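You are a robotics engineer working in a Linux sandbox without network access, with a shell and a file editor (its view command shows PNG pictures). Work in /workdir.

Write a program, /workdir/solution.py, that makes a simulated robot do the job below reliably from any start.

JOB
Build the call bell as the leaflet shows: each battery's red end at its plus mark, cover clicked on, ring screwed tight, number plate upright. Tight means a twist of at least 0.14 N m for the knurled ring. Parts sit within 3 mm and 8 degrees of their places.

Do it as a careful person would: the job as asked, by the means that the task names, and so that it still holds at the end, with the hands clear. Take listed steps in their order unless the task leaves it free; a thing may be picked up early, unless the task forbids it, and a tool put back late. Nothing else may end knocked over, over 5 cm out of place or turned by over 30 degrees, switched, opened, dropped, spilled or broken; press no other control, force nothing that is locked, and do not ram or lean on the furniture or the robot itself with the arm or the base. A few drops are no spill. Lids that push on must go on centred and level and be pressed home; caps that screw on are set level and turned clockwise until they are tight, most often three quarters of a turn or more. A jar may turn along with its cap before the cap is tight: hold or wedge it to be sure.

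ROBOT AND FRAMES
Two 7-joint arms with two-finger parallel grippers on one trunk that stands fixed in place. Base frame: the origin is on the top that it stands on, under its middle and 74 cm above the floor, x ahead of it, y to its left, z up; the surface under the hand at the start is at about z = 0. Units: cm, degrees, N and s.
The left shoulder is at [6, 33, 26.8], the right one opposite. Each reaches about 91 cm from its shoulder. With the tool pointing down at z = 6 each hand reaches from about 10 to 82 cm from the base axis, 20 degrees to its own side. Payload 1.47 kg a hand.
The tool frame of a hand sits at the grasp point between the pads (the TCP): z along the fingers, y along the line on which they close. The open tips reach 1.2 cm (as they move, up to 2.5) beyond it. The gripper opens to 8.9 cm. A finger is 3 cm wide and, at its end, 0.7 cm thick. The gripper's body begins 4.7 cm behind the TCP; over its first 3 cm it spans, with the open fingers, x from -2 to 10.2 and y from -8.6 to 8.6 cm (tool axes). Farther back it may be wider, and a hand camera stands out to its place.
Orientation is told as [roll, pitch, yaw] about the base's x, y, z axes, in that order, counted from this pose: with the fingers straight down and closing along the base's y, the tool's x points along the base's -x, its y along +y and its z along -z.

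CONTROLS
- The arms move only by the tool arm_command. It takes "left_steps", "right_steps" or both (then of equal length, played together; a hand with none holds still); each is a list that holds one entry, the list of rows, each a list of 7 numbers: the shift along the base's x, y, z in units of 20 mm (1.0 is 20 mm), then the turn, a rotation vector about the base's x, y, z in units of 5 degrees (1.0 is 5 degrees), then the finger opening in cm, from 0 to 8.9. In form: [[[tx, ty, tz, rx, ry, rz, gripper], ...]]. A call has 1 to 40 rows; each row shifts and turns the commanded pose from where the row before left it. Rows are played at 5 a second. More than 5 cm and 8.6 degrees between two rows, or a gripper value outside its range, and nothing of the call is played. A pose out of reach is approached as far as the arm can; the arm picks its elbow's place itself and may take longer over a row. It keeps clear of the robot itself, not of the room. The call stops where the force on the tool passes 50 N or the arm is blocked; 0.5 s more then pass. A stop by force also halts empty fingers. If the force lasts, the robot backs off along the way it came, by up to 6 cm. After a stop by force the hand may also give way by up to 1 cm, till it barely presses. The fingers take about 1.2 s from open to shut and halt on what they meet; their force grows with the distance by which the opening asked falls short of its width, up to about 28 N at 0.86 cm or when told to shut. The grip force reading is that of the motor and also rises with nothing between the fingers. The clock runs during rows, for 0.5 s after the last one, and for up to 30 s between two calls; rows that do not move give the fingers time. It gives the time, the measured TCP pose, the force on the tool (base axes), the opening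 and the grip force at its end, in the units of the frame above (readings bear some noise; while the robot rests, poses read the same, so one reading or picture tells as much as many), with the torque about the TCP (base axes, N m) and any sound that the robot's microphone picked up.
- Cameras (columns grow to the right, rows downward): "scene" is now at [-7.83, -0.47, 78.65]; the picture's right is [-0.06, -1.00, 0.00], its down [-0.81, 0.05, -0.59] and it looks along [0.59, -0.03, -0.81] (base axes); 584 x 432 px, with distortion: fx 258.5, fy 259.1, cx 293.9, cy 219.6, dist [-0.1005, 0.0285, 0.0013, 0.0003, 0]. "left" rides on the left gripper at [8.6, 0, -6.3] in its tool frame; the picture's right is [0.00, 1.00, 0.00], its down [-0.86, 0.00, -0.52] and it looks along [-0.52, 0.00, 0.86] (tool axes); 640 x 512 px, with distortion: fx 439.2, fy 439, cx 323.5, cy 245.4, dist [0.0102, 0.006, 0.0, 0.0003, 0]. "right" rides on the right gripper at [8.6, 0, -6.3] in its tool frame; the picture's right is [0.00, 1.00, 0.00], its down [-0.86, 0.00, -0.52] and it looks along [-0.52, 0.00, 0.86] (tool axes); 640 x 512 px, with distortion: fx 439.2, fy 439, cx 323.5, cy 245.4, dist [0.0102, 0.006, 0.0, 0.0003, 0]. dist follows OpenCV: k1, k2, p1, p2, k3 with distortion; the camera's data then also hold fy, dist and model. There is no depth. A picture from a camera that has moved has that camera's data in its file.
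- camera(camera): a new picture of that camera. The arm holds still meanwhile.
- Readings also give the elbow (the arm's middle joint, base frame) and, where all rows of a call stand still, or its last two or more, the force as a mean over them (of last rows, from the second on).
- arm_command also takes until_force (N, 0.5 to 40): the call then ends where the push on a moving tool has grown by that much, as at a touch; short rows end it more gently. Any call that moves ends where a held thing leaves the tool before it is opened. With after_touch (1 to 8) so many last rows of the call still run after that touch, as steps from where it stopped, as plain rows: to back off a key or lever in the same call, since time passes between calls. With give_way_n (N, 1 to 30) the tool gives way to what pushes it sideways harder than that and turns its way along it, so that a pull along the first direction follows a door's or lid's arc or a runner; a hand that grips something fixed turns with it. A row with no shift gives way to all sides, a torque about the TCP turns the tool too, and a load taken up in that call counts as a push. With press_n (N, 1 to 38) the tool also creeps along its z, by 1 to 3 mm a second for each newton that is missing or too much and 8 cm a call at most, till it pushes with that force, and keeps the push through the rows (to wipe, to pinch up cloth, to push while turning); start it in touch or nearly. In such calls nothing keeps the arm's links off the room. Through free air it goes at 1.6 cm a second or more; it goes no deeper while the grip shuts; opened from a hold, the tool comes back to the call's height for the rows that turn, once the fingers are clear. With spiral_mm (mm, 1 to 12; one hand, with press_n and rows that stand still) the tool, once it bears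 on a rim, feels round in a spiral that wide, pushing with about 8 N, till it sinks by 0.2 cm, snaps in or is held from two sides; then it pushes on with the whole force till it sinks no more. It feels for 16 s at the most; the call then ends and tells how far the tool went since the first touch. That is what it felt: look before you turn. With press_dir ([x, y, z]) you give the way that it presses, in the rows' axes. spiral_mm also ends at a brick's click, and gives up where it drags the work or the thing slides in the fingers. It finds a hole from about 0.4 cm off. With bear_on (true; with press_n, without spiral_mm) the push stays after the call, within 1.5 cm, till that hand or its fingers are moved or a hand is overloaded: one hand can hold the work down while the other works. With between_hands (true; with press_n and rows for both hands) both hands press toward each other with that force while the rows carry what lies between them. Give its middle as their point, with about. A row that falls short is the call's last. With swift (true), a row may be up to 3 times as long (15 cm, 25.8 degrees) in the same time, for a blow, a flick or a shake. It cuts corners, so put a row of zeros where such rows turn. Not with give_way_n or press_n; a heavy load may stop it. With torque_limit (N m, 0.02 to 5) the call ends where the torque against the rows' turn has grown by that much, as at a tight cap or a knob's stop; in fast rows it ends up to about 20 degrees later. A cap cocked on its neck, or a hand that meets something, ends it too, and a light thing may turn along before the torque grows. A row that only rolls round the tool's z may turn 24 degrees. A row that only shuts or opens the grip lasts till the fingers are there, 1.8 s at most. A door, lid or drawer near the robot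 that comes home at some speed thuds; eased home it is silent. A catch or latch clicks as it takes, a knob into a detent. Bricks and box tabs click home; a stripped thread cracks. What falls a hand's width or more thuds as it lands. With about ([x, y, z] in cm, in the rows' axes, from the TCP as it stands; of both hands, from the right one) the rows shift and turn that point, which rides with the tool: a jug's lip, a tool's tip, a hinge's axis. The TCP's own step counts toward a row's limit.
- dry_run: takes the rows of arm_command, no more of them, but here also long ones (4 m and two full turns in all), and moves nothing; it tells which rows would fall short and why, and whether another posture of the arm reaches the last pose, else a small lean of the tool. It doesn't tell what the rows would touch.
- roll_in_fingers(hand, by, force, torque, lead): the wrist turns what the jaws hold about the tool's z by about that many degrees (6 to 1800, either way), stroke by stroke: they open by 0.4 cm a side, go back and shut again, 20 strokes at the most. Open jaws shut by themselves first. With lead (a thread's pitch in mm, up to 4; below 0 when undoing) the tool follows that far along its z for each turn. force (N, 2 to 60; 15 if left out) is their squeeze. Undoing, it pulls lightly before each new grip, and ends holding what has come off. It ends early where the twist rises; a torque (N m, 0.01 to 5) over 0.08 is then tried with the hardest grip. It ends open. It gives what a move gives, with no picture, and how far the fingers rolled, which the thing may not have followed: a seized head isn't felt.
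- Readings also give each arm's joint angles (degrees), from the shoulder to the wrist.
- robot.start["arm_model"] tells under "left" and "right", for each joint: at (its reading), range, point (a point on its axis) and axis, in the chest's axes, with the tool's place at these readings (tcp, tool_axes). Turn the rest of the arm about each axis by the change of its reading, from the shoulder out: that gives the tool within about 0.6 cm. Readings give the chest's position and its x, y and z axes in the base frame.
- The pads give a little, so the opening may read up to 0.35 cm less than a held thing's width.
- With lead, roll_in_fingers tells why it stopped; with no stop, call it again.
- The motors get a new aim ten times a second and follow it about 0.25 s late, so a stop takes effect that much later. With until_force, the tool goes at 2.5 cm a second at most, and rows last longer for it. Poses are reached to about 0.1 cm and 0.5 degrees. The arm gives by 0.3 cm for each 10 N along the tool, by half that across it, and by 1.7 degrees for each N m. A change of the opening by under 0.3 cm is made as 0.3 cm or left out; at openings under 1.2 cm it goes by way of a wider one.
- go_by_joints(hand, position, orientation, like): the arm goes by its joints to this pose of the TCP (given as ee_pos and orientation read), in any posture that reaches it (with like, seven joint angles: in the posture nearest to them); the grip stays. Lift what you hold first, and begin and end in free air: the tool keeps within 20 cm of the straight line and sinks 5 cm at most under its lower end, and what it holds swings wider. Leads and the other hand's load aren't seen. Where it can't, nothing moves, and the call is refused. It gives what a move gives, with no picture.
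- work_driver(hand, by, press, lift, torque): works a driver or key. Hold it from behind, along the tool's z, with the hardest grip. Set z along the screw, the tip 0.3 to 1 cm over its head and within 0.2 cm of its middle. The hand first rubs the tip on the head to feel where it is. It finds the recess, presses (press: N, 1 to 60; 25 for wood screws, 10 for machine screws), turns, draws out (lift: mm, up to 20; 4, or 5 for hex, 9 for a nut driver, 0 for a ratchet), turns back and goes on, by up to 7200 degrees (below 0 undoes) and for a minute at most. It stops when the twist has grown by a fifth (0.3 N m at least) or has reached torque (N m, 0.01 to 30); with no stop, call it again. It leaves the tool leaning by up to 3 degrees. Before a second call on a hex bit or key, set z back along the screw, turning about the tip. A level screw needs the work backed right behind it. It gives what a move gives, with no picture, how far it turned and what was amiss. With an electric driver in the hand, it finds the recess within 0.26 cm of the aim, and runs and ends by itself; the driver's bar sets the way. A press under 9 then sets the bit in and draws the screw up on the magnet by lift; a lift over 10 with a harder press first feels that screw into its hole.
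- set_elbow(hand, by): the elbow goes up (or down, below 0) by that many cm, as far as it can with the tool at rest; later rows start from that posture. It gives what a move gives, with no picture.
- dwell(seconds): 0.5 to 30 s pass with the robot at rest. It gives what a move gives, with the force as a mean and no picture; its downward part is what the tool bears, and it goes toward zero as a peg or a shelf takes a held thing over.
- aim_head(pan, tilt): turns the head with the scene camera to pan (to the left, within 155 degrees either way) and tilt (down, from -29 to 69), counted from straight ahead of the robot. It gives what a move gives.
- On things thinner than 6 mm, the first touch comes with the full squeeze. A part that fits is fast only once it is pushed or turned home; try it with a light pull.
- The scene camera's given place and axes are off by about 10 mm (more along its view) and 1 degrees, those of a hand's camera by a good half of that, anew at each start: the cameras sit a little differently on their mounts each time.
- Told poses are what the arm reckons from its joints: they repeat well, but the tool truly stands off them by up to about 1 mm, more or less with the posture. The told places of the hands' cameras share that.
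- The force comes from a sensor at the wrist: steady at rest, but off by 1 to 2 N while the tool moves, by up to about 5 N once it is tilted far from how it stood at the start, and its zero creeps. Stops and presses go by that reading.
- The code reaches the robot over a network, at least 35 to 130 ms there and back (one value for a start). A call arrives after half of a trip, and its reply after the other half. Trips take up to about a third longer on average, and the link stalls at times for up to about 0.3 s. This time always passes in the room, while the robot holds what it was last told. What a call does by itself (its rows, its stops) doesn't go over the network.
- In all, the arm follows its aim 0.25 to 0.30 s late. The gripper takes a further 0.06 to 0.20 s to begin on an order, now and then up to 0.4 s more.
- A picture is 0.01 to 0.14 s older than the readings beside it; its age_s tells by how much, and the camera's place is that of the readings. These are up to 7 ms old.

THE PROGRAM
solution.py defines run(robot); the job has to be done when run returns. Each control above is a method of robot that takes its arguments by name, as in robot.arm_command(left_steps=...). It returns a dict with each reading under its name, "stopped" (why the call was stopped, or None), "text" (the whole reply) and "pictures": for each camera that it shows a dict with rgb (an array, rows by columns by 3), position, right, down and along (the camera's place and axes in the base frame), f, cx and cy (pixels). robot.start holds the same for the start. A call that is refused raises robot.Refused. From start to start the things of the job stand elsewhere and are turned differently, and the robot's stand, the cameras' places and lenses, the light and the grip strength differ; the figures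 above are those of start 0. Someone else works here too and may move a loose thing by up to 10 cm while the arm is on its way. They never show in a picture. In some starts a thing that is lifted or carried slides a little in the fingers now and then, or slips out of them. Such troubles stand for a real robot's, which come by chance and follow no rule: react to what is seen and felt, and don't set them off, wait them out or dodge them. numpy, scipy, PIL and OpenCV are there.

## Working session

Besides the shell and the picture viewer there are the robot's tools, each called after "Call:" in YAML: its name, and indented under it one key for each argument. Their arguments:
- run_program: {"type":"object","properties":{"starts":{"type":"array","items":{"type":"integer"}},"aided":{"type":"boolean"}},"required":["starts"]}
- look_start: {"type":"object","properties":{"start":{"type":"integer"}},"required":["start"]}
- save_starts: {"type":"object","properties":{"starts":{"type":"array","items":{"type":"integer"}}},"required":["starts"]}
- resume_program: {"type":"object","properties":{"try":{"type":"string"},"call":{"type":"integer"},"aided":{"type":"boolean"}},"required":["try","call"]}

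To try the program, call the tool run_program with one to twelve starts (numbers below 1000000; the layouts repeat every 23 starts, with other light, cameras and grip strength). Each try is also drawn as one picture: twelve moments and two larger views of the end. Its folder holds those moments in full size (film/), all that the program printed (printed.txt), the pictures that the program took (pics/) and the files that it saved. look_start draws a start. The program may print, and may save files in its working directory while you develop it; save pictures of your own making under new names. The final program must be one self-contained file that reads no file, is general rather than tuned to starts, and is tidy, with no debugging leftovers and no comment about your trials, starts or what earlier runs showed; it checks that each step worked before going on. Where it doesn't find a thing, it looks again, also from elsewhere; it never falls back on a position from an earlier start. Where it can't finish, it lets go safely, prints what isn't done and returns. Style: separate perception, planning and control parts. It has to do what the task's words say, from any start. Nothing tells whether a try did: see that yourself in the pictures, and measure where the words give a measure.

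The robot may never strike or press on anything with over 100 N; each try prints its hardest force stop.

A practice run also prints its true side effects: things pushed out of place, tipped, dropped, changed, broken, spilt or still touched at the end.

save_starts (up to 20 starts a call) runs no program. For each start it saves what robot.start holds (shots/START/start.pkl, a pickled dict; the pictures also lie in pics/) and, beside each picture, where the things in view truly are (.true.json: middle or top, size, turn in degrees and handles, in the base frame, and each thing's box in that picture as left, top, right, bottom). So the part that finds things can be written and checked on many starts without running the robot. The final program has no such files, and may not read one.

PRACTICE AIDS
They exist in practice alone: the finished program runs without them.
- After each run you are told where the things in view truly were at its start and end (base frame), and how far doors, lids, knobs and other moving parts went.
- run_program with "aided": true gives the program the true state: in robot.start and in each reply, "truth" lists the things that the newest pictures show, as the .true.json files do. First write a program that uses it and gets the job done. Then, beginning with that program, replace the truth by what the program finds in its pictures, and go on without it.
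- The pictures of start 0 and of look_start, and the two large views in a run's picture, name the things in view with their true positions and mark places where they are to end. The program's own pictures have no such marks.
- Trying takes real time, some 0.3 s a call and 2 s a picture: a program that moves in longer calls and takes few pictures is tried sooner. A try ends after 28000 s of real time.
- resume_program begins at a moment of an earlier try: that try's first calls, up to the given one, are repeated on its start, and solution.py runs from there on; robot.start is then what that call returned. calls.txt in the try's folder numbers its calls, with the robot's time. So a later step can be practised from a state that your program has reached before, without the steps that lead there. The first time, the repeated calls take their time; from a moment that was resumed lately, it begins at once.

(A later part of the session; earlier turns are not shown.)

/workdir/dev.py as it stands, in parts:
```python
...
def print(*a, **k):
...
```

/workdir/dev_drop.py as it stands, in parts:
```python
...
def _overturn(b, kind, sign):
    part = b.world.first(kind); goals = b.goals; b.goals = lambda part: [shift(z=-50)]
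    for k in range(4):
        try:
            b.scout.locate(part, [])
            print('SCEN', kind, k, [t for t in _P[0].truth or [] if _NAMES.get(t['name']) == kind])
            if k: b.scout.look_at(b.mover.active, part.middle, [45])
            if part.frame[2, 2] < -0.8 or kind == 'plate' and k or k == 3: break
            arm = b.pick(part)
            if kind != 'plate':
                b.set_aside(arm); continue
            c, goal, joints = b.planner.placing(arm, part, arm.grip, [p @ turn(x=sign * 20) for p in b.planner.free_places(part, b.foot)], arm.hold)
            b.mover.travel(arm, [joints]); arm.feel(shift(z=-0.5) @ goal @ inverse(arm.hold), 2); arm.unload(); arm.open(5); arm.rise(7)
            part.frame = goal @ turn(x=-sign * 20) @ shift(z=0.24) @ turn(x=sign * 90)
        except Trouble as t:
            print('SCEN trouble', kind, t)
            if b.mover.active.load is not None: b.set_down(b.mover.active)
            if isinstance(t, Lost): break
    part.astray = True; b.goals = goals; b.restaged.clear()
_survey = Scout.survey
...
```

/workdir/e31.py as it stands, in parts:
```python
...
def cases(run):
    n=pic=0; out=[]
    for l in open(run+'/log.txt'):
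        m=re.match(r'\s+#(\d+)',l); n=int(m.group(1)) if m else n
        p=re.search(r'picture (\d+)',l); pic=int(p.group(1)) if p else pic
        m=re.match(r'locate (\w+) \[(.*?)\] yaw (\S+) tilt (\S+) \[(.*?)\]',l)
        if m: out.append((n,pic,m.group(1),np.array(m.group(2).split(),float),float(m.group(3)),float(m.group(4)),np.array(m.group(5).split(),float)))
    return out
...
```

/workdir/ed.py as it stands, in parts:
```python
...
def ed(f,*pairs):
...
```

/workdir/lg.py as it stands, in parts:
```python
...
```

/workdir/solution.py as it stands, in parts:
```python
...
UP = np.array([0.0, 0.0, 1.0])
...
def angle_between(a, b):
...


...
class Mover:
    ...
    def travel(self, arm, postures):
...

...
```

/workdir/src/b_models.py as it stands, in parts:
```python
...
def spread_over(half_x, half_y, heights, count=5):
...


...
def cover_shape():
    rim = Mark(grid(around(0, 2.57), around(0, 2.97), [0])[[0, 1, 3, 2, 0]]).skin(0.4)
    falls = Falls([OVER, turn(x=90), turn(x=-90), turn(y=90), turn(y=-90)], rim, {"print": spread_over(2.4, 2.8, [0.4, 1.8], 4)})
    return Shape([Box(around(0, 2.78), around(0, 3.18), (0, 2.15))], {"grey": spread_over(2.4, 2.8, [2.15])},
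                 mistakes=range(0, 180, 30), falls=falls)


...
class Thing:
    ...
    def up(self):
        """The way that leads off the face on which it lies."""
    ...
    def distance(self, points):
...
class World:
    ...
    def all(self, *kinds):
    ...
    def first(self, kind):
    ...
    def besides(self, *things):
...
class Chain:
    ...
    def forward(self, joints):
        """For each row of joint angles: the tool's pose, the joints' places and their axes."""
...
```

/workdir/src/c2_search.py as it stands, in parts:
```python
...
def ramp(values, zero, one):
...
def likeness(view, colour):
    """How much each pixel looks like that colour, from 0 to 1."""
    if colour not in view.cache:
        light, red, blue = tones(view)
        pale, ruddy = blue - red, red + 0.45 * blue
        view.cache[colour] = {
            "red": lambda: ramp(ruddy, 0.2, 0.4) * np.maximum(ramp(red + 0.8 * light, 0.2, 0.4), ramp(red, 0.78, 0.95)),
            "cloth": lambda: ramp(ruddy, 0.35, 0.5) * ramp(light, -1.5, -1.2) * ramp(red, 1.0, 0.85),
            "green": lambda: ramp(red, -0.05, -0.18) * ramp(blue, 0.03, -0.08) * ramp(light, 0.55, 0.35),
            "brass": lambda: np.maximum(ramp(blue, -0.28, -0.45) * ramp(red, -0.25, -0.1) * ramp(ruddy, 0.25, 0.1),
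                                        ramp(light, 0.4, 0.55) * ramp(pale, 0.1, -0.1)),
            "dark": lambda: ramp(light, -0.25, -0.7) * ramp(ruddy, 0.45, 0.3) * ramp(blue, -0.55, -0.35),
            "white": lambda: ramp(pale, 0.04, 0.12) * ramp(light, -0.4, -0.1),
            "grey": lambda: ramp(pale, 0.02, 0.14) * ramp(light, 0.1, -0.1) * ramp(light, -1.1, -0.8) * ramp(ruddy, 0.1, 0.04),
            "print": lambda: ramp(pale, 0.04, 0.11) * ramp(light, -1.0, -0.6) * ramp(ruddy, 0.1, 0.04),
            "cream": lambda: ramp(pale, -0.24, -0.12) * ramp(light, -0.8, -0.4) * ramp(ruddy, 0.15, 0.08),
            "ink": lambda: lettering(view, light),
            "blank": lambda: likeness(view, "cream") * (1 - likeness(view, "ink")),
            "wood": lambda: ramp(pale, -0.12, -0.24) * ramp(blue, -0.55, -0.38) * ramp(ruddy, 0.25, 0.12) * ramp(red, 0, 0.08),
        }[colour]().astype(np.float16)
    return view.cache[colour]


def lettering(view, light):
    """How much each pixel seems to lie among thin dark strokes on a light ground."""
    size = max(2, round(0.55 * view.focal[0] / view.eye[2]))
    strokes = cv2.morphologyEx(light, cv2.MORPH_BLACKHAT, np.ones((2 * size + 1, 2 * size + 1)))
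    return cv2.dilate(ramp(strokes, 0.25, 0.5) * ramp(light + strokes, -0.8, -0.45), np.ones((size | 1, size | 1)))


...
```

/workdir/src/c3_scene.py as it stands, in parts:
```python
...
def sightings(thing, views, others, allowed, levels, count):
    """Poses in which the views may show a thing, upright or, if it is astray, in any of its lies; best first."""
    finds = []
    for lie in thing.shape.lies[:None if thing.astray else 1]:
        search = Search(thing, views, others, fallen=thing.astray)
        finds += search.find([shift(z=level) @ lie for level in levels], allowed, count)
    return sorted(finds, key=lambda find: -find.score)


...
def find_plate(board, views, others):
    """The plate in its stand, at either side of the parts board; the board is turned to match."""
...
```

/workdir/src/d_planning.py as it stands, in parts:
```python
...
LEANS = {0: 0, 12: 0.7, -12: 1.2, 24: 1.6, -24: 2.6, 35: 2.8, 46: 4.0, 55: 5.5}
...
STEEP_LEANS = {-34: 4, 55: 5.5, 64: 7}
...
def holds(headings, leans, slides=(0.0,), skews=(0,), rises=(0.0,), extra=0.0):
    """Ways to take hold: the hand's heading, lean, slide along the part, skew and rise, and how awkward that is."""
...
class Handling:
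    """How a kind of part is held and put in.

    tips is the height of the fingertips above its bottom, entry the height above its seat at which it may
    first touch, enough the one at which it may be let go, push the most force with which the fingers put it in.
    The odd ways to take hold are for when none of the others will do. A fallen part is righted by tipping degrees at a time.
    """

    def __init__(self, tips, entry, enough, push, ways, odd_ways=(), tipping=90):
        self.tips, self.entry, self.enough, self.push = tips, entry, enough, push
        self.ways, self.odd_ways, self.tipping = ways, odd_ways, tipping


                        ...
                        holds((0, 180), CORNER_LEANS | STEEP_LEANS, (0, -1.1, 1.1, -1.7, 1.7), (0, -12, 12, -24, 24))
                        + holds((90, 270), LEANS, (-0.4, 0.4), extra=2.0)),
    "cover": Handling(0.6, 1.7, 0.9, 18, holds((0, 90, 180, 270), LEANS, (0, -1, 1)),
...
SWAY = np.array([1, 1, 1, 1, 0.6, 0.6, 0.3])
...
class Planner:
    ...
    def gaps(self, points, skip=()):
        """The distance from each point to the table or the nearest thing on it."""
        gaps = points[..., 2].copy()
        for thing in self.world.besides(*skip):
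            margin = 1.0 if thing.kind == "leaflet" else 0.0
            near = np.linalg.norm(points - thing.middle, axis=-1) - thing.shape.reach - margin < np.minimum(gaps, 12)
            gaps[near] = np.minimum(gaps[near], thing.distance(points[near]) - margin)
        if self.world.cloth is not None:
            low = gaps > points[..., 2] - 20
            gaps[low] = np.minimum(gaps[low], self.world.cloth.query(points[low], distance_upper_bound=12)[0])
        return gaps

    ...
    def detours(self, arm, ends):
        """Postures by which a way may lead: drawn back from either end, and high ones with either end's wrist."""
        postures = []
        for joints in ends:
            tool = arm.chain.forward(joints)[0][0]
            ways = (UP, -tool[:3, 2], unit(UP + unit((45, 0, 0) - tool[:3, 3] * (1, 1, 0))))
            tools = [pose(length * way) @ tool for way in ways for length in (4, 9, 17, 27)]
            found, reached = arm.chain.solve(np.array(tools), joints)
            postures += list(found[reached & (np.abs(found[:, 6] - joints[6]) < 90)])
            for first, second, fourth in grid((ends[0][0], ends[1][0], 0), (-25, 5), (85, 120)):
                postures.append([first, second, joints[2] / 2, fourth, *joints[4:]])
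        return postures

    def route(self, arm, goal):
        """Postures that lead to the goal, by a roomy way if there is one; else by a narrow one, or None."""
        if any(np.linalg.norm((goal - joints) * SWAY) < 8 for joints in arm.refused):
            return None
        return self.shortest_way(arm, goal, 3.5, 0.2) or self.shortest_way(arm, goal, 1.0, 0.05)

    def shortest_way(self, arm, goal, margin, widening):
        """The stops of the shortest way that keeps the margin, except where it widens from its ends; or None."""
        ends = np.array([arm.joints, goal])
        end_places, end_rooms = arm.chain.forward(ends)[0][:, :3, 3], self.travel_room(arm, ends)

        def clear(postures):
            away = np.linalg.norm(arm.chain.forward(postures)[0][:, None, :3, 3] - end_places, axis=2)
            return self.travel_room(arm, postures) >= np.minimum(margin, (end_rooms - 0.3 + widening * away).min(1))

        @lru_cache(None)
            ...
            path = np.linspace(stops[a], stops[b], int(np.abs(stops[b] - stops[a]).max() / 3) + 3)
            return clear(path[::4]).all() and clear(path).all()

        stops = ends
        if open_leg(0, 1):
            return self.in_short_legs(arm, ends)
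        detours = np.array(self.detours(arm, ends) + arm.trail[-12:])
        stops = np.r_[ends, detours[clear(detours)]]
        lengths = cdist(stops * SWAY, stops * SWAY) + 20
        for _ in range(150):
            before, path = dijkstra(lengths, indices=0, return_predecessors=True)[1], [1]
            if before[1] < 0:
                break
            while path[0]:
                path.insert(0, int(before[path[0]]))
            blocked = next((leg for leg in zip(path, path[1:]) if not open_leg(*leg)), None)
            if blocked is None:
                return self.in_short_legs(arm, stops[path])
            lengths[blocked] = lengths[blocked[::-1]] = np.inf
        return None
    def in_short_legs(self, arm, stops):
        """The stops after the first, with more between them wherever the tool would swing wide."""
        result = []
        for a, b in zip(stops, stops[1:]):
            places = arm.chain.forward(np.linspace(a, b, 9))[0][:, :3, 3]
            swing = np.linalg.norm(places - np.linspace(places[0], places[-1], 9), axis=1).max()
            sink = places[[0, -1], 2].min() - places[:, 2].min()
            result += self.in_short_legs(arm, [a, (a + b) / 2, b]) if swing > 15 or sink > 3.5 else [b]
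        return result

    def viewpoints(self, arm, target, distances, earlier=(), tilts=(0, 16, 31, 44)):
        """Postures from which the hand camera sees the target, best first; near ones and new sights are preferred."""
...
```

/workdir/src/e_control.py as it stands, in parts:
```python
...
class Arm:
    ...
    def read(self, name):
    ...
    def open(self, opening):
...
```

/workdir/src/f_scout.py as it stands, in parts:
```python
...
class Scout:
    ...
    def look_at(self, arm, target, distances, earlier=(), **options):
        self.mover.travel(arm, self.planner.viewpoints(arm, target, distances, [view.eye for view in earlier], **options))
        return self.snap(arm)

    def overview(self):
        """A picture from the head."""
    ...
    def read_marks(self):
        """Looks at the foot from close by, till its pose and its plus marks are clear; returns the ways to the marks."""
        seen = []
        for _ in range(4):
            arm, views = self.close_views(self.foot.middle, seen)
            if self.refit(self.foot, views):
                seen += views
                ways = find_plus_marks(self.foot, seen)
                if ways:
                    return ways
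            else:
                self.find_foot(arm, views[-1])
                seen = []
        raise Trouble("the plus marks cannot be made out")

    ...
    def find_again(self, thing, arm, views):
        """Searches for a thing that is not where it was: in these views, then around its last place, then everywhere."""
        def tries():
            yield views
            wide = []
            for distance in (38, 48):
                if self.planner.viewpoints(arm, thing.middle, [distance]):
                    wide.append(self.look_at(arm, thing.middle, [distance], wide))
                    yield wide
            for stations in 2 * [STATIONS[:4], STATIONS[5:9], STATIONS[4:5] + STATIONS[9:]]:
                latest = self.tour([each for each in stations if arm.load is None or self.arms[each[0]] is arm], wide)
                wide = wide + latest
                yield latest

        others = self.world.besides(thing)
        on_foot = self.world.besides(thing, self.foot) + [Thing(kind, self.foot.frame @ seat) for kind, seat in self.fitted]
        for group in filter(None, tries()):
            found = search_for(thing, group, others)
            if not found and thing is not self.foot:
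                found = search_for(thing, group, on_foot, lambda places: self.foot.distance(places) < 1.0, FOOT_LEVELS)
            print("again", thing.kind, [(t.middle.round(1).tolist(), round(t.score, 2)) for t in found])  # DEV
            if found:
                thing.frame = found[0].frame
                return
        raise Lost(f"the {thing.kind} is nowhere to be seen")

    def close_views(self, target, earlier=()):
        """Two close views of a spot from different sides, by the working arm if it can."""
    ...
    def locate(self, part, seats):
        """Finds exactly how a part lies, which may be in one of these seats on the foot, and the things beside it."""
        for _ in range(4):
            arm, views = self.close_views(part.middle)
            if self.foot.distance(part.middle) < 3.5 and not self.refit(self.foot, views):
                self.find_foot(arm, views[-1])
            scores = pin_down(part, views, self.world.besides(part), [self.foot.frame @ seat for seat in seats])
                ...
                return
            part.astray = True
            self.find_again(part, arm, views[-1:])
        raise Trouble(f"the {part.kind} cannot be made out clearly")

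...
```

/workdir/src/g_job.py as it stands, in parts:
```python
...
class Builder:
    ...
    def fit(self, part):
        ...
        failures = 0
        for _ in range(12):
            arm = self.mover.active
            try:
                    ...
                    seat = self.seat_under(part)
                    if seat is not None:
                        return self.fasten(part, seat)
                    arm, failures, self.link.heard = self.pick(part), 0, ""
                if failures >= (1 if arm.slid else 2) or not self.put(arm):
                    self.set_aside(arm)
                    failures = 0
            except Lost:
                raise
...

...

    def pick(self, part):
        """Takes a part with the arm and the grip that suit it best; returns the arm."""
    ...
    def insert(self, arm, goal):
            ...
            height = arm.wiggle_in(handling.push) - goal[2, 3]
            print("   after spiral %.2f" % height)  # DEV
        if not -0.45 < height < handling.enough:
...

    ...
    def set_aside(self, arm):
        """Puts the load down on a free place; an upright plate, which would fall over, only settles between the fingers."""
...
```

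```bash
cd /workdir && cat > e35.py <<'EOF'
import glob,re,sys,numpy as np
np.set_printoptions(precision=1,suppress=True)
for f in sorted(glob.glob('runs/%s*/log.txt'%sys.argv[1])):
    L=open(f).read().split('\n'); mv=[]; t0=None
    for i,l in enumerate(L):
        m=re.match(r'\s+#(\d+) t(\d+) \S+ (\w\w) (\w) \[(.*?)\]',l)
        if m: mv.append((int(m.group(2)),m.group(3),np.array(m.group(5).split(','),float)))
        if 'imprint' in l: t0=len(mv)
        if 'slipped out' in l:
            k=l.split(':')[0]; nx=None
            for u in L[i:]:
                m=re.match(r'locate (\w+) \[(.*?)\] yaw (\S+) tilt (\S+) \[(.*?)\]',u)
                if m and min(map(float,m.group(5).split()))>.45: nx=np.array(m.group(2).split(),float); break
            print(f[5:-8],k,'pick',mv[t0-1][2],'+%ds %d calls'%(mv[-1][0]-mv[t0-1][0],len(mv)-t0),mv[-1][1],mv[-2][2],'->',mv[-1][2],'lay',nx)
EOF
python e35.py 0
```

```text
Traceback (most recent call last):
  File "/workdir/e35.py", line 14, in <module>
    print(f[5:-8],k,'pick',mv[t0-1][2],'+%ds %d calls'%(mv[-1][0]-mv[t0-1][0],len(mv)-t0),mv[-1][1],mv[-2][2],'->',mv[-1][2],'lay',nx)
                              ~~^~
TypeError: unsupported operand type(s) for -: 'NoneType' and 'int'
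```

```bash
cd /workdir && sed -i "s/if 'imprint' in l: t0/if 'imprint' in l or '   check ' in l: t0/" e35.py && python e35.py 0; grep -h "go_by_joints" runs/024_start19/calls.txt | head -12 | cut -c1-150; python lg.py 024_start19 a 20 60 | grep " go \| ar " | cut -c1-80 | head -24
```

```text
019_start1 battery pick [22.2  7.4  8.7] +10s 6 calls ar [22.   8.8  5.8] -> [22.2  8.   7.3] lay [22.3  8.1  0.7]
019_start3 battery pick [34.6 24.   9.8] +9s 5 calls ar [35.1 23.2  6.8] -> [34.9 23.6  8.2] lay [36.8 29.   0.7]
021_start1 battery pick [22.1  8.8  3. ] +3s 2 calls go [22.1  8.8  5.8] -> [28.   6.5 12.2] lay [28.3  6.6  1.7]
021_start1 battery pick [28.3  6.7  4.1] +3s 2 calls go [28.3  6.7  6.8] -> [33.8  4.2 12.9] lay [25.9  0.8  1.3]
021_start11 battery pick [20.8 13.1  3.7] +4s 3 calls go [23.3 11.7  9.5] -> [23.3 11.7  9.5] lay [26.1  4.9  1.4]
021_start11 battery pick [30.6 22.7  3. ] +2s 1 calls ar [30.6 22.7  3. ] -> [30.7 22.7  5.8] lay [30.2 22.9  0.5]
023_start39 module pick [72.4 21.2  4.2] +3s 2 calls go [72.3 21.2  7. ] -> [61.8  8.7 17.4] lay [57.7  0.1  1. ]
023_start4 battery pick [9.1 2.1 3. ] +6s 3 calls go [14.3  4.   5.5] -> [17.2  5.1  5.5] lay None
024_start12 battery pick [32.8 15.4  4. ] +1s 1 calls ar [32.8 15.4  4. ] -> [32.8 15.3  6.8] lay [32.7 15.9  1.7]
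024_start13 plate pick [53.3 28.   9.3] +1s 1 calls ar [53.3 28.   9.3] -> [53.2 28.1 12.3] lay [56.3 23.1  3.8]
024_start17 ring pick [67.6  7.3  4.1] +2s 1 calls ar [67.6  7.3  4.1] -> [67.6  7.3  6.8] lay [67.6  7.   2.2]
024_start20 module pick [72.7 12.2  4.2] +3s 2 calls go [72.7 12.1  7. ] -> [63.6 15.  18.9] lay [63.1 14.7  2.4]
024_start20 module pick [48.5 17.4  5. ] +50s 19 calls go [44.9 27.4  9.4] -> [44.9 30.2  6.6] lay [44.7 27.8  1.4]
024_start22 battery pick [28.7 16.8  4. ] +5s 2 calls go [28.7 16.8  6.8] -> [40.4 15.1 10. ] lay [45.3 20.2  0.7]
024_start3 battery pick [35.  23.3  4.2] +2s 2 calls go [35.  23.3  6.8] -> [35.  23.3  6.8] lay [35.2 23.2  1.8]
024_start4 battery pick [9.1 2.1 3. ] +13s 6 calls ar [37.  12.4  8.4] -> [37.  12.4  8.5] lay [33.8 10.   2. ]
025_start19 battery pick [20.3 13.   4.2] +3s 2 calls go [20.4 13.   6.8] -> [22.9 11.7  9.7] lay [28.8  7.2  1.7]
3 6.0 s go_by_joints
4 9.6 s go_by_joints
7 12.7 s go_by_joints
9 14.8 s go_by_joints
11 16.1 s go_by_joints
13 18.0 s go_by_joints
15 32.0 s go_by_joints
17 35.2 s go_by_joints
19 37.5 s go_by_joints
21 39.6 s go_by_joints
24 48.7 s go_by_joints
33 59.7 s go_by_joints
 #21 t40 cpu0.3 go l [20.32, 9.94, 12.92] [-0.1, -13.0, 89.8] F [0.5, 0.5, 0.6] 
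 #23 t44 cpu2.7 ar l [20.32, 9.98, 12.92] [-0.1, -13.0, 90.0] F [0.4, 0.3, 0.6] 
 #24 t49 cpu0.1 go l [19.61, 11.72, 9.76] [0.0, 25.0, -116.8] F [1.1, 0.5, 0.5] 
 #26 t51 cpu0.0 ar l [20.31, 13.08, 6.87] [-0.1, 25.1, -117.3] F [1.3, 0.3, 0.6]
 #27 t52 cpu0.0 ar l [20.42, 13.0, 6.88] [-0.1, 25.0, -117.8] F [1.1, 0.5, 0.6] 
 #28 t53 cpu0.0 ar l [20.31, 12.97, 6.77] [-0.1, 25.1, -117.8] F [1.2, 0.3, 0.6]
 #29 t56 cpu0.0 ar l [20.3, 13.17, 4.14] [0.2, 24.7, -117.6] F [1.0, 0.5, 0.5] M
 #30 t57 cpu0.0 ar l [20.29, 13.17, 4.14] [0.2, 24.7, -117.6] F [0.9, 0.4, 0.7] 
 #32 t59 cpu0.1 ar l [20.37, 12.99, 6.81] [0.0, 25.0, -117.7] F [1.1, 0.5, 0.0] 
 #33 t60 cpu0.1 go l [22.84, 11.71, 9.62] [0.0, 25.0, -117.7] F [0.9, 0.4, 0.2] 
 #34 t61 cpu0.0 go l [43.21, 8.13, 8.55] [0.0, 25.0, -61.4] F [0.2, 0.4, 0.9] Mz
 #36 t63 cpu0.4 ar l [43.11, 8.35, 8.55] [0.0, 25.0, -61.5] F [0.0, 0.3, 0.8] Mz
 #37 t64 cpu0.0 ar l [43.1, 8.34, 8.54] [0.0, 25.0, -61.5] F [0.0, 0.4, 0.8] Mz 
 #38 t65 cpu0.0 ar l [43.2, 8.28, 8.53] [0.0, 25.0, -61.5] F [0.0, 0.4, 0.7] Mz 
 #39 t67 cpu0.0 ar l [43.16, 8.3, 6.3] [0.0, 25.0, -61.5] F [0.1, 0.4, 0.9] Mz 0
 #41 t68 cpu0.4 ar l [43.16, 8.27, 6.19] [0.0, 25.0, -61.5] F [0.3, 0.3, 0.6] Mz
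 #42 t70 cpu0.0 ar l [43.21, 8.29, 5.61] [0.0, 25.0, -61.5] F [0.0, 0.3, 1.6] Mz
 #43 t74 cpu0.0 ar l [43.19, 8.26, 4.93] [-0.1, 24.8, -62.3] F [0.2, 0.6, 1.5] M
 #44 t76 cpu0.0 ar l [43.19, 8.26, 4.93] [-0.1, 24.8, -62.3] F [0.2, 0.5, 1.1] M
 #45 t77 cpu0.0 ar l [43.19, 8.26, 4.93] [-0.1, 24.8, -62.3] F [0.2, 0.5, 1.2] M
 #46 t78 cpu0.0 ar l [43.17, 8.3, 8.17] [-0.1, 24.8, -62.3] F [0.2, 0.6, 1.0] Mz
 #47 t80 cpu0.5 go l [44.5, 5.95, 13.79] [0.0, 14.7, -60.0] F [-0.1, 0.5, 0.4] M
 #49 t83 cpu0.3 go l [46.03, 9.07, 13.73] [0.1, -12.8, -165.2] F [-1.1, 0.1, 0.0
 #51 t85 cpu0.7 ar l [46.02, 9.05, 13.73] [0.1, -12.8, -165.1] F [-1.0, 0.3, 0.1
```

```bash
cd /workdir && cat > p1.py <<'EOF'
from ed import ed
ed('c2_search.py', '''            "print": lambda''', '''            "drab": lambda: ramp(pale, 0.0, 0.07) * ramp(light, 0.1, -0.1) * ramp(light, -1.3, -1.0) * ramp(ruddy, 0.1, 0.04),
            "print": lambda''', 'ramp(light + strokes, -0.8, -0.45)', 'ramp(light + strokes, -0.6, -0.3)')
ed('b_models.py', '{"print": spread_over(2.4', '{"drab": spread_over(2.4')
ed('c3_scene.py', '''    """Poses in which the views may show a thing, upright or, if it is astray, in any of its lies; best first."""
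    finds = []
    for lie in thing.shape.lies[:None if thing.astray else 1]:
''', '''    """Poses in which the views may show a thing, best first; one that is astray may be in any lie that it can keep."""
    finds = []
    for lie in thing.shape.lies[int(thing.kind == "plate"):None if thing.astray else 1]:
''')
ed('f_scout.py',
'''        self.mover.travel(arm, self.planner.viewpoints(arm, target, distances, [view.eye for view in earlier], **options))
''', '''        self.mover.travel(arm, self.planner.viewpoints(arm, target, distances, [view.eye for view in earlier], **options))
        if arm.load is None and arm.opening < 1:
            arm.open(4.0)
''',
'''            print("again"''', '''            if not found and thing.kind == "plate":
                found = [plate for board in self.world.all("parts board") if (plate := find_plate(board, group, self.world.besides(board, thing)))]
            print("again"''',
'''        for _ in range(4):
            arm, views = self.close_views(part.middle)
            if self.foot''', '''        doubtful = []
        for _ in range(6):
            expected, (arm, views) = part.frame, self.close_views(part.middle, doubtful)
            if self.foot''',
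'''            part.astray = True
            self.find_again(part, arm, views[-1:])
''', '''            part.frame, part.astray = expected, True
            doubtful = views if scores.max() > 0.5 and not doubtful else []
            if not doubtful:
                self.find_again(part, arm, views[-1:])
''')
ed('d_planning.py',
'''        """The distance from each point to the table or the nearest thing on it."""
        gaps = points[..., 2].copy()
        for thing in self.world.besides(*skip):
            margin = 1.0 if thing.kind == "leaflet" else 0.0
            near = np.linalg.norm(points - thing.middle, axis=-1) - thing.shape.reach - margin < np.minimum(gaps, 12)
            gaps[near] = np.minimum(gaps[near], thing.distance(points[near]) - margin)
''', '''        """The distance from each point to the table or the nearest thing on it; the leaflet gets a margin higher up."""
        gaps = points[..., 2].copy()
        for thing in self.world.besides(*skip):
            near = np.linalg.norm(points - thing.middle, axis=-1) - thing.shape.reach - 1 < np.minimum(gaps, 12)
            margin = ramp(points[near][:, 2], 3, 6) if thing.kind == "leaflet" else 0.0
            gaps[near] = np.minimum(gaps[near], thing.distance(points[near]) - margin)
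''',
'holds((90, 270), LEANS, (-0.4, 0.4), extra=2.0)', 'holds((90, 270), LEANS | STEEP_LEANS, (0, -0.4, 0.4), extra=2.0) + holds((90, 270), {0: 0}, (-1.3, 1.3), extra=2.0)',
'for length in (4, 9, 17, 27)', 'for length in (3, 6, 10, 17, 27)',
'''        """The stops of the shortest way that keeps the margin, except where it widens from its ends; or None."""''',
'''        """The stops of the shortest way, a low one for a load, that keeps the margin but for its ends; or None."""''',
'''        lengths = cdist(stops * SWAY, stops * SWAY) + 20
''', '''        lengths = cdist(stops * SWAY, stops * SWAY) + 20
        if arm.load is not None:
            lengths += 0.5 * np.maximum(0, arm.chain.forward(stops)[0][:, 2, 3] - end_places[:, 2].min()) ** 2
''',
'''        """The stops after the first, with more between them wherever the tool would swing wide."""''',
'''        """The stops after the first, with more between them wherever the tool would swing wide or carry a load fast."""''',
'''            result += self.in_short_legs(arm, [a, (a + b) / 2, b]) if swing > 15 or sink > 3.5 else [b]''',
'''            fast = arm.load is not None and np.linalg.norm(places[-1] - places[0]) > 9
            result += self.in_short_legs(arm, [a, (a + b) / 2, b]) if swing > 15 or sink > 3.5 or fast else [b]''',
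'''        return self.shortest_way(arm, goal, 3.5, 0.2) or''', '''        return self.shortest_way(arm, goal, 3.5 if arm.load is None else 2.5, 0.2) or''')
ed('g_job.py',
'''        for _ in range(12):
            arm = self.mover.active''', '''        for _ in range(16):
            arm = self.mover.active''',
'''                    if seat is not None:
                        return''', '''                    if seat is not None and not self.jammed(part, failures):
                        return''',
'''                    self.set_aside(arm)
                    failures = 0
''', '''                    self.set_aside(arm)
                failures = 0
''',
'''    def pick(self, part):''', '''    @staticmethod
    def jammed(part, failures):
        """Whether to take a battery out of its bay again: if it is cocked, or if pressing has failed; then both by turns."""
        return part.kind == "battery" and (failures + (angle_between(part.up, UP) > 10)) % 2 == 1

    def pick(self, part):''')
EOF
python p1.py; sed -i "s/part.astray = True; b.goals = goals/part.astray = True; part.frame = standing(*part.middle[:2]); b.goals = goals/" dev_drop.py; sed -i "s/part.frame = standing(\*part.middle\[:2\]); b.goals/b.goals/" dev_drop.py; cat src/*.py dev.py dev_drop.py > solution.py && python -m py_compile solution.py; OMP_NUM_THREADS=1 python st.py 025_start19:221 | tail -3 | cut -c1-200;  OMP_NUM_THREADS=1 python sim.py 3 | cut -c1-250
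```

```text
left 564 [28.79  7.25  1.69] -141 {'near': 79, 'hand': 63, 'own': 63, 'berth': 63, 'ik': 61, 'ik2': 59, 'upper': 59, 'armown': 59, 'armberth': 59, 'arm': 59}
right 564 [28.79  7.25  1.69] -141 {'near': 79, 'hand': 63, 'own': 63, 'berth': 63, 'ik': 61, 'ik2': 57, 'upper': 57, 'armown': 57, 'armberth': 55, 'arm': 40}
[('left', np.float64(13.9)), ('left', np.float64(13.9)), ('left', np.float64(14.0)), ('left', np.float64(14.5))] 13.4
 3 ok bat:l25 bat:l25 cov:l0 mod:l0 but:l12 rin:l0 pla:l12 legs 84 short  23s
```

Call:
run_program:
  starts: [24,26,44]
  aided: true

```text
start 24: the program ran to its end; ended at 1300 s after 602 calls; force stops 0; side effects: none; picture: runs/026_start24/film.png
truly, at the start (base frame, cm): call bell foot middle [53.4, 13.1, 1.4], turned -102.0 degrees; bell battery middle [40.9, 15.9, 1.7], turned -98.0 degrees; bell battery middle [22.0, 8.9, 0.7], turned 8.0 degrees; radio module middle [72.5, 22.4, 1.7], turned -56.0 degrees; bell button middle [71.2, 13.1, 1.8], turned -62.0 degrees; table number plate middle [76.8, 4.9, 4.0], turned -173.0 degrees; battery cover middle [37.7, 4.1, 2.1], turned 46.0 degrees; knurled ring middle [78.4, 11.3, 2.1], turned -81.0 degrees; call bell leaflet middle [55.0, -16.9, 13.3], turned -177.0 degrees; battery board middle [34.1, 8.1, 0.9], turned -180.0 degrees
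truly, at the end (base frame, cm): 
Not done: cover, module, button, ring, plate (the cover could not be fitted)

start 26: the program ran to its end; ended at 2209 s after 972 calls; force stops 0; side effects: none; picture: runs/026_start26/film.png
truly, at the start (base frame, cm): call bell foot middle [49.2, 17.4, 1.4], turned 174.0 degrees; bell battery middle [35.1, 23.2, 1.7], turned -148.0 degrees; bell battery middle [27.6, 18.4, 1.7], turned -175.0 degrees; radio module middle [63.9, 25.8, 2.1], turned -149.0 degrees; bell button middle [78.9, 13.9, 1.8], turned 67.0 degrees; table number plate middle [71.4, 9.9, 4.0], turned -176.0 degrees; battery cover middle [34.5, 10.4, 2.1], turned -64.0 degrees; knurled ring middle [71.0, 16.4, 2.1], turned -176.0 degrees; call bell leaflet middle [52.9, -6.4, 13.3], turned -176.0 degrees; battery board middle [30.5, 13.6, 0.9], turned -175.0 degrees; bell parts board middle [70.9, 17.4, 1.0], turned -176.0 degrees
truly, at the end (base frame, cm): call bell foot middle [49.0, 17.4, 1.4], turned 174.0 degrees; radio module middle [52.8, 18.2, 2.5], turned -4.0 degrees; bell button middle [52.8, 18.3, 3.8], turned 142.0 degrees; table number plate middle [54.2, 30.0, 0.3], turned -140.0 degrees; battery cover middle [45.4, 18.9, 2.5], turned 174.0 degrees; knurled ring middle [42.1, 29.9, 2.7], turned 174.0 degrees
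Not done: ring, plate (the ring could not be fitted)

start 44: the simulator could not run this start; take another
```

```bash
cd /workdir && cat > sc.py <<'EOF'
"""compact story of a run: python sc.py run [from to]"""
import sys,re,glob,numpy as np
r=glob.glob('runs/'+sys.argv[1])[0]; a,b=(int(sys.argv[2]),int(sys.argv[3])) if len(sys.argv)>3 else (0,1e9); n=pic=0; out=''; ori=''
for l in open(r+'/log.txt'):
    m=re.match(r'\s+#(\d+)',l); n=int(m.group(1)) if m else n
    p=re.search(r'picture (\d+)',l); pic=int(p.group(1)) if p else pic
    if not a<=n<=b: continue
    m=re.match(r'\s+#\d+ t\d+ \S+ \w\w (\w) \[.*?\] \[(.*?)\].* w (\S+)',l)
    if m: ori='%s%.0f w%s'%(m.group(1),float(m.group(2).split(',')[1]),m.group(3))
    m=re.match(r'locate (\w+) \[(.*?)\] yaw (\S+) tilt (\S+) \[(.*?)\]',l)
    if m: out+='\n%d/p%d %s (%s) y%.0f t%.0f s%s'%(n,pic,m.group(1)[:3],' '.join('%.1f'%float(x) for x in m.group(2).split()),float(m.group(3)),float(m.group(4)),'/'.join('%.0f'%(100*float(x)) for x in m.group(5).split()))
    elif l.startswith('plans'): out+=' plan '+''.join(re.findall(r'float64\((.*?)\)',l)[:1])
    elif 'imprint' in l: out+=' held %s i%s'%(ori,l.split()[2])
    elif l.startswith('   check'): out+=' chk'+l.split()[2]
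    elif l.startswith('   placing'): out+=' pl'+l.split()[1]
    elif 'first touch' in l: out+=' touch'+l.split()[2]
    elif 'after spiral' in l: out+='>'+l.split()[2]
    elif l.startswith('   pressed'): out+=' pressed'+l.split()[1]
    elif l.startswith('   stroke'): out+=' st'+l.split()[1]+':'+l.split()[4]
    elif l.startswith('   load') and re.search(r'change \[[^\]]*[1-9]',l): out+=' SLID'+re.sub(r'\s+',' ',l.split('change')[1]).rstrip()
    elif l.startswith('again'): out+=' again'+re.sub(r'\s','',''.join(re.findall(r'\((.*?)\)',l)[:1]))
    elif re.match(r'\w+: |SCEN trouble|SCEN end|Not done|The call|Trace|  File|\w+Error',l): out+=' ['+l.strip().split(': ')[-1].replace('SCEN trouble ','')[:48]+']'
print(out)
EOF
python sc.py 026_start24 | cut -c1-170 | awk '!/no way to get/ || c++<3'; python sc.py 026_start26 | cut -c1-170 | awk '!/no way to get/ || c++<3'
```

```text
22/p9 pla (76.7 5.0 4.0) y-172 t0 s77/65 plan 16.8 chk0.96 held l24 w0.48 i0.79
43/p13 pla (66.1 30.0 0.2) y-146 t90 s83/73
49/p16 mod (72.5 22.4 1.7) y-83 t25 s68/64 plan 7.7 chk0.77 held l34 w3.88 i0.82
69/p20 mod (57.7 26.1 1.9) y79 t90 s63/74 plan 15.7 chk0.74 held l0 w3.88 i0.73
88/p25 mod (52.1 30.5 1.9) y168 t90 s75/75 plan 15.8 chk0.73 held l0 w3.88 i0.83
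110/p30 mod (34.0 26.1 1.9) y79 t90 s78/75
116/p33 but (71.2 13.1 1.7) y141 t0 s82/74 plan 7.9 chk0.94 held l59 w3.12 i0.49
139/p37 but (44.3 27.9 1.7) y-12 t106 s71/71 plan 15.6 chk0.62 held l0 w3.64 i0.82
158/p42 but (52.0 29.9 1.7) y79 t106 s67/71 plan 11.2 chk0.85 held l56 w3.64 i0.78
181/p47 but (58.0 25.9 0.8) y-115 t180 s83/81
187/p50 rin (78.5 11.3 2.1) y107 t0 s78/78 plan 8.1 chk0.93 held l59 w5.56 i0.98
210/p54 rin (40.2 21.7 2.8) y-147 t90 s78/79 plan 17.2 chk0.81 held l47 w5.44 i0.76
231/p59 rin (52.0 30.1 2.8) y123 t90 s72/77 plan 13.6 chk0.75 held l55 w5.4 i0.67
252/p64 rin (52.0 29.9 1.1) y119 t180 s82/81
258/p67 cov (37.7 4.1 2.0) y46 t0 s82/84 plan 8.5 chk0.80 held l59 w6.4 i0.83
280/p71 cov (20.1 18.0 2.8) y83 t90 s60/66 plan 17.1 chk0.98 held l-27 w6.4 i1.00
305/p76 cov (22.1 -7.9 2.8) y4 t90 s61/71 plan 15.6 chk0.93 held l0 w1.56 i0.16
331/p81 cov (41.8 26.6 6.1) y-90 t20 s51/0
335/p83 cov (36.0 20.8 1.6) y-67 t171 s47/56 again again[36.0,20.9,1.1],0.73
341/p86 cov (36.0 20.8 1.6) y113 t172 s62/56 [SCEN end]
347/p89 bat (22.0 8.9 0.7) y98 t0 s76/82 plan 5.4 chk0.96 held l-25 w1.36 i0.78 pl0.6 touch0.48 touchcpu0.0>-0.13
375/p95 bat (51.1 8.8 2.4) y168 t0 s71/80 pressed0.02
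388/p97 bat (51.2 8.7 2.4) y168 t0 s77/77
392/p99 bat (40.9 15.9 1.6) y-8 t0 s80/80 plan 5.7 chk0.86 held l-17 w1.4 i0.79 pl1.6 touch0.55 touchcpu0.0>-0.06
418/p105 bat (51.7 11.3 2.4) y-12 t0 s75/76 pressed0.01
430/p107 bat (51.7 11.3 2.4) y-12 t0 s77/70
434/p109 cov (36.0 20.8 1.6) y113 t172 s61/66 plan 9.1 chk0.79 held l51 w6.4 i0.98 plinf
455/p113 cov (18.0 13.9 2.8) y156 t90 s63/74 plan 16.7 chk0.85 held l-12 w1.96 i0.16 plinf
477/p117 cov (42.4 23.5 1.1) y-49 t180 s62/59 plan 11.6 chk0.83 held l46 w5.6 i0.93 plinf
500/p121 cov (17.9 14.0 3.2) y-13 t90 s58/58 plan 16.7 chk0.85 held l12 w1.56 i0.24 plinf
522/p125 cov (43.9 23.3 1.1) y68 t180 s56/67 plan 10.8 chk0.82 held l55 w6.4 i0.83 plinf
545/p129 cov (18.0 14.0 2.8) y-160 t90 s67/71 plan 16.7 chk0.91 held l-12 w1.96 i0.16 plinf
565/p133 cov (42.7 24.0 1.1) y126 t180 s71/63 plan 11.4 chk0.82 held l-27 w5.6 i0.74 plinf
588/p137 cov (62.0 0.1 3.2) y-12 t90 s79/62 plan 16.3 chk0.96 held l0 w5.6 i0.89 plinf [there is no clear way for the left arm] plinf [there is no clear way for the left 

22/p9 pla (71.3 9.9 3.5) y-176 t1 s68/54 plan 15.4 chk0.76 held l1 w0.48 i0.70
43/p13 pla (54.2 30.1 0.2) y-140 t90 s74/81
49/p16 mod (63.9 25.9 2.0) y176 t0 s80/71 plan 7.7 chk0.87 held l59 w3.87 i0.73
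74/p20 mod (27.9 30.3 1.9) y40 t90 s75/72 plan 13.8 chk0.74 held l59 w3.87 i0.46
109/p25 mod (28.0 30.0 1.0) y-162 t180 s80/80
115/p28 but (78.9 13.9 1.7) y-139 t0 s81/79 plan 10.5 chk0.92 held l55 w3.15 i0.48
139/p32 but (42.1 30.4 1.7) y46 t106 s72/83 plan 12.4 chk0.91 held l46 w3.63 i0.93
162/p37 but (62.0 29.9 0.8) y154 t180 s76/79
168/p40 rin (71.0 16.4 2.1) y59 t0 s67/82 plan 7.8 chk0.81 held l59 w5.52 i0.85
199/p44 rin (15.7 14.0 2.8) y-96 t90 s78/79 plan 17.0 chk0.66 held l-35 w5.4 i0.44
224/p49 rin (53.5 6.6 1.1) y143 t180 s76/80
230/p52 cov (34.5 10.4 2.0) y116 t0 s81/76 plan 8.5 chk0.90 held l59 w5.61 i0.81
253/p56 cov (42.1 30.2 3.2) y175 t90 s77/77 plan 15.6 chk0.93 [cover the fingers did not close on it]
267/p60 cov (38.6 26.4 6.2) y60 t29 s46/17 again[39.8,14.7,1.1],0.65
271/p62 cov (44.8 19.7 1.1) y175 t180 s27/18 again again again[48.6,40.4,1.1],0.79
279/p66 cov (48.9 40.3 1.1) y-95 t0 s72/85 plan 8.0 chk0.78 held l59 w6.39 i1.00
307/p71 cov (15.9 14.0 2.8) y130 t90 s66/79 [SCEN end]
313/p74 bat (27.6 18.5 1.7) y-86 t0 s75/69 plan 5.0 chk0.90 held l25 w1.35 i0.55 pl0.8 touch0.53 touchcpu0.0>-0.06
348/p80 bat (46.8 18.8 2.3) y-96 t0 s82/76 pressed0.04
360/p82 bat (46.9 18.9 2.4) y-96 t0 s78/79
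364/p84 bat (35.2 23.2 1.8) y-58 t0 s81/78 plan 4.8 chk0.92 held l25 w1.35 i0.85 pl2.9 touch0.64 touchcpu0.0>0.03
394/p90 bat (44.2 19.1 2.4) y84 t0 s81/55 pressed0.03
406/p92 bat (44.2 19.1 2.5) y85 t0 s77/78
410/p94 cov (16.0 14.0 2.8) y5 t90 s67/55 plan 16.7 chk0.98 held l-28 w6.39 i0.84 plinf
432/p98 cov (40.1 30.0 2.8) y28 t90 s82/79 plan 6.1 chk0.80 held l55 w6.39 i0.70 pl1.6 SLID [0.22 0.01 0.14] [-0.06 5.51 -0.09] touch0.06
460/p104 cov (45.5 19.0 2.6) y-5 t0 s82/83 pressed0.03
472/p106 cov (45.5 19.0 2.5) y175 t0 s80/81
476/p108 mod (28.0 30.0 1.0) y-166 t180 s80/80 plan 16.6 chk0.90 [the fingers did not close on it]
489/p111 mod (33.8 30.1 1.1) y178 t164 s80/33
493/p113 mod (33.9 30.1 1.2) y179 t165 s82/79 plan 10.7 chk0.97 held l45 w3.87 i0.90 plinf
519/p117 mod (25.8 30.2 1.9) y19 t90 s76/76 plan 16.7 chk0.94 held l-27 w3.84 i0.96 plinf
537/p121 mod (34.0 29.9 2.0) y-94 t90 s82/76 plan 13.8 chk0.84 held l55 w3.84 i0.68 pl3.6 touch0.32 touchcpu0.0>0.31
570/p127 mod (52.8 18.3 2.5) y179 t0 s76/75
574/p129 but (62.0 30.0 0.7) y18 t180 s65/70 plan 8.1 chk1.00 held l46 w3.75 i0.50 plinf
599/p133 but (34.2 30.0 1.7) y176 t106 s83/74 plan 15.6 chk0.81 held l0 w3.63 i0.68 plinf
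619/p137 but (62.0 30.0 1.7) y-95 t106 s77/70 plan 6.9 chk0.69 [the fingers did not close on it]
635/p140 but (62.0 30.2 1.7) y-95 t106 s66/73 plan 8.9 chk0.75 held l55 w3.63 i0.72 plinf
653/p144 but (62.0 29.8 0.7) y-41 t0 s80/81 plan 0.2 chk0.78 held l0 w3.15 i0.76 pl0.1 touch-0.03
678/p150 but (52.9 18.3 3.7) y-169 t0 s75/78
682/p152 rin (53.5 6.6 1.1) y123 t180 s81/79 plan 11.3 chk0.90 held l55 w5.55 i0.98 plinf
704/p156 rin (34.0 29.8 2.8) y-4 t90 s82/77 plan 15.6 chk0.97 held l-0 w5.49 i0.97 plinf
721/p160 rin (42.0 30.0 2.8) y85 t90 s78/77 plan 16.1 chk0.86 held l-0 w5.49 i0.95 plinf
740/p164 rin (34.0 29.7 2.8) y-6 t90 s79/74 plan 15.6 chk0.86 held l-1 w5.4 i0.86 plinf
758/p168 rin (42.0 30.0 2.8) y-95 t90 s74/76 plan 16.1 chk0.73 held l-0 w5.4 i0.74 plinf
775/p172 rin (33.9 29.1 2.8) y-5 t90 s81/77 plan 15.6 chk0.89 held l-0 w5.52 i0.94 plinf
794/p176 rin (42.4 30.1 2.8) y84 t90 s77/77 plan 16.3 chk0.78 held l-0 w5.4 i0.79 plinf
811/p180 rin (34.0 30.1 2.8) y-6 t90 s79/75 plan 15.6 chk0.87 held l-0 w5.37 i0.81 plinf
830/p184 rin (42.0 29.9 2.8) y84 t90 s77/75 plan 16.3 chk0.89 held l-1 w5.37 i0.78 plinf
849/p188 rin (34.0 30.1 2.8) y-6 t90 s79/78 plan 15.6 chk0.88 held l-0 w5.37 i0.83 plinf
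866/p192 rin (42.1 29.9 2.8) y84 t90 s77/78 plan 16.3 chk0.76 held l-1 w5.37 i0.75 plinf
885/p196 rin (33.9 30.1 2.8) y-5 t90 s78/73 plan 15.6 chk0.85 held l-0 w5.4 i0.84 plinf
904/p200 rin (42.1 30.1 2.8) y85 t90 s78/78 plan 16.3 chk0.91 held l-0 w5.4 i0.73 plinf
923/p204 rin (34.0 29.8 2.8) y-6 t90 s79/75 plan 15.6 chk0.91 held l-0 w5.43 i0.83 plinf
940/p208 rin (42.9 29.9 2.8) y84 t90 s79/75 plan 16.3 chk0.86 held l-0 w5.52 i0.95 plinf
958/p212 rin (34.0 29.6 2.8) y-6 t90 s80/72 plan 15.6 chk0.86 held l-0 w5.37 i0.84 plinf [ring, plate (the ring could not be fitted)]
```

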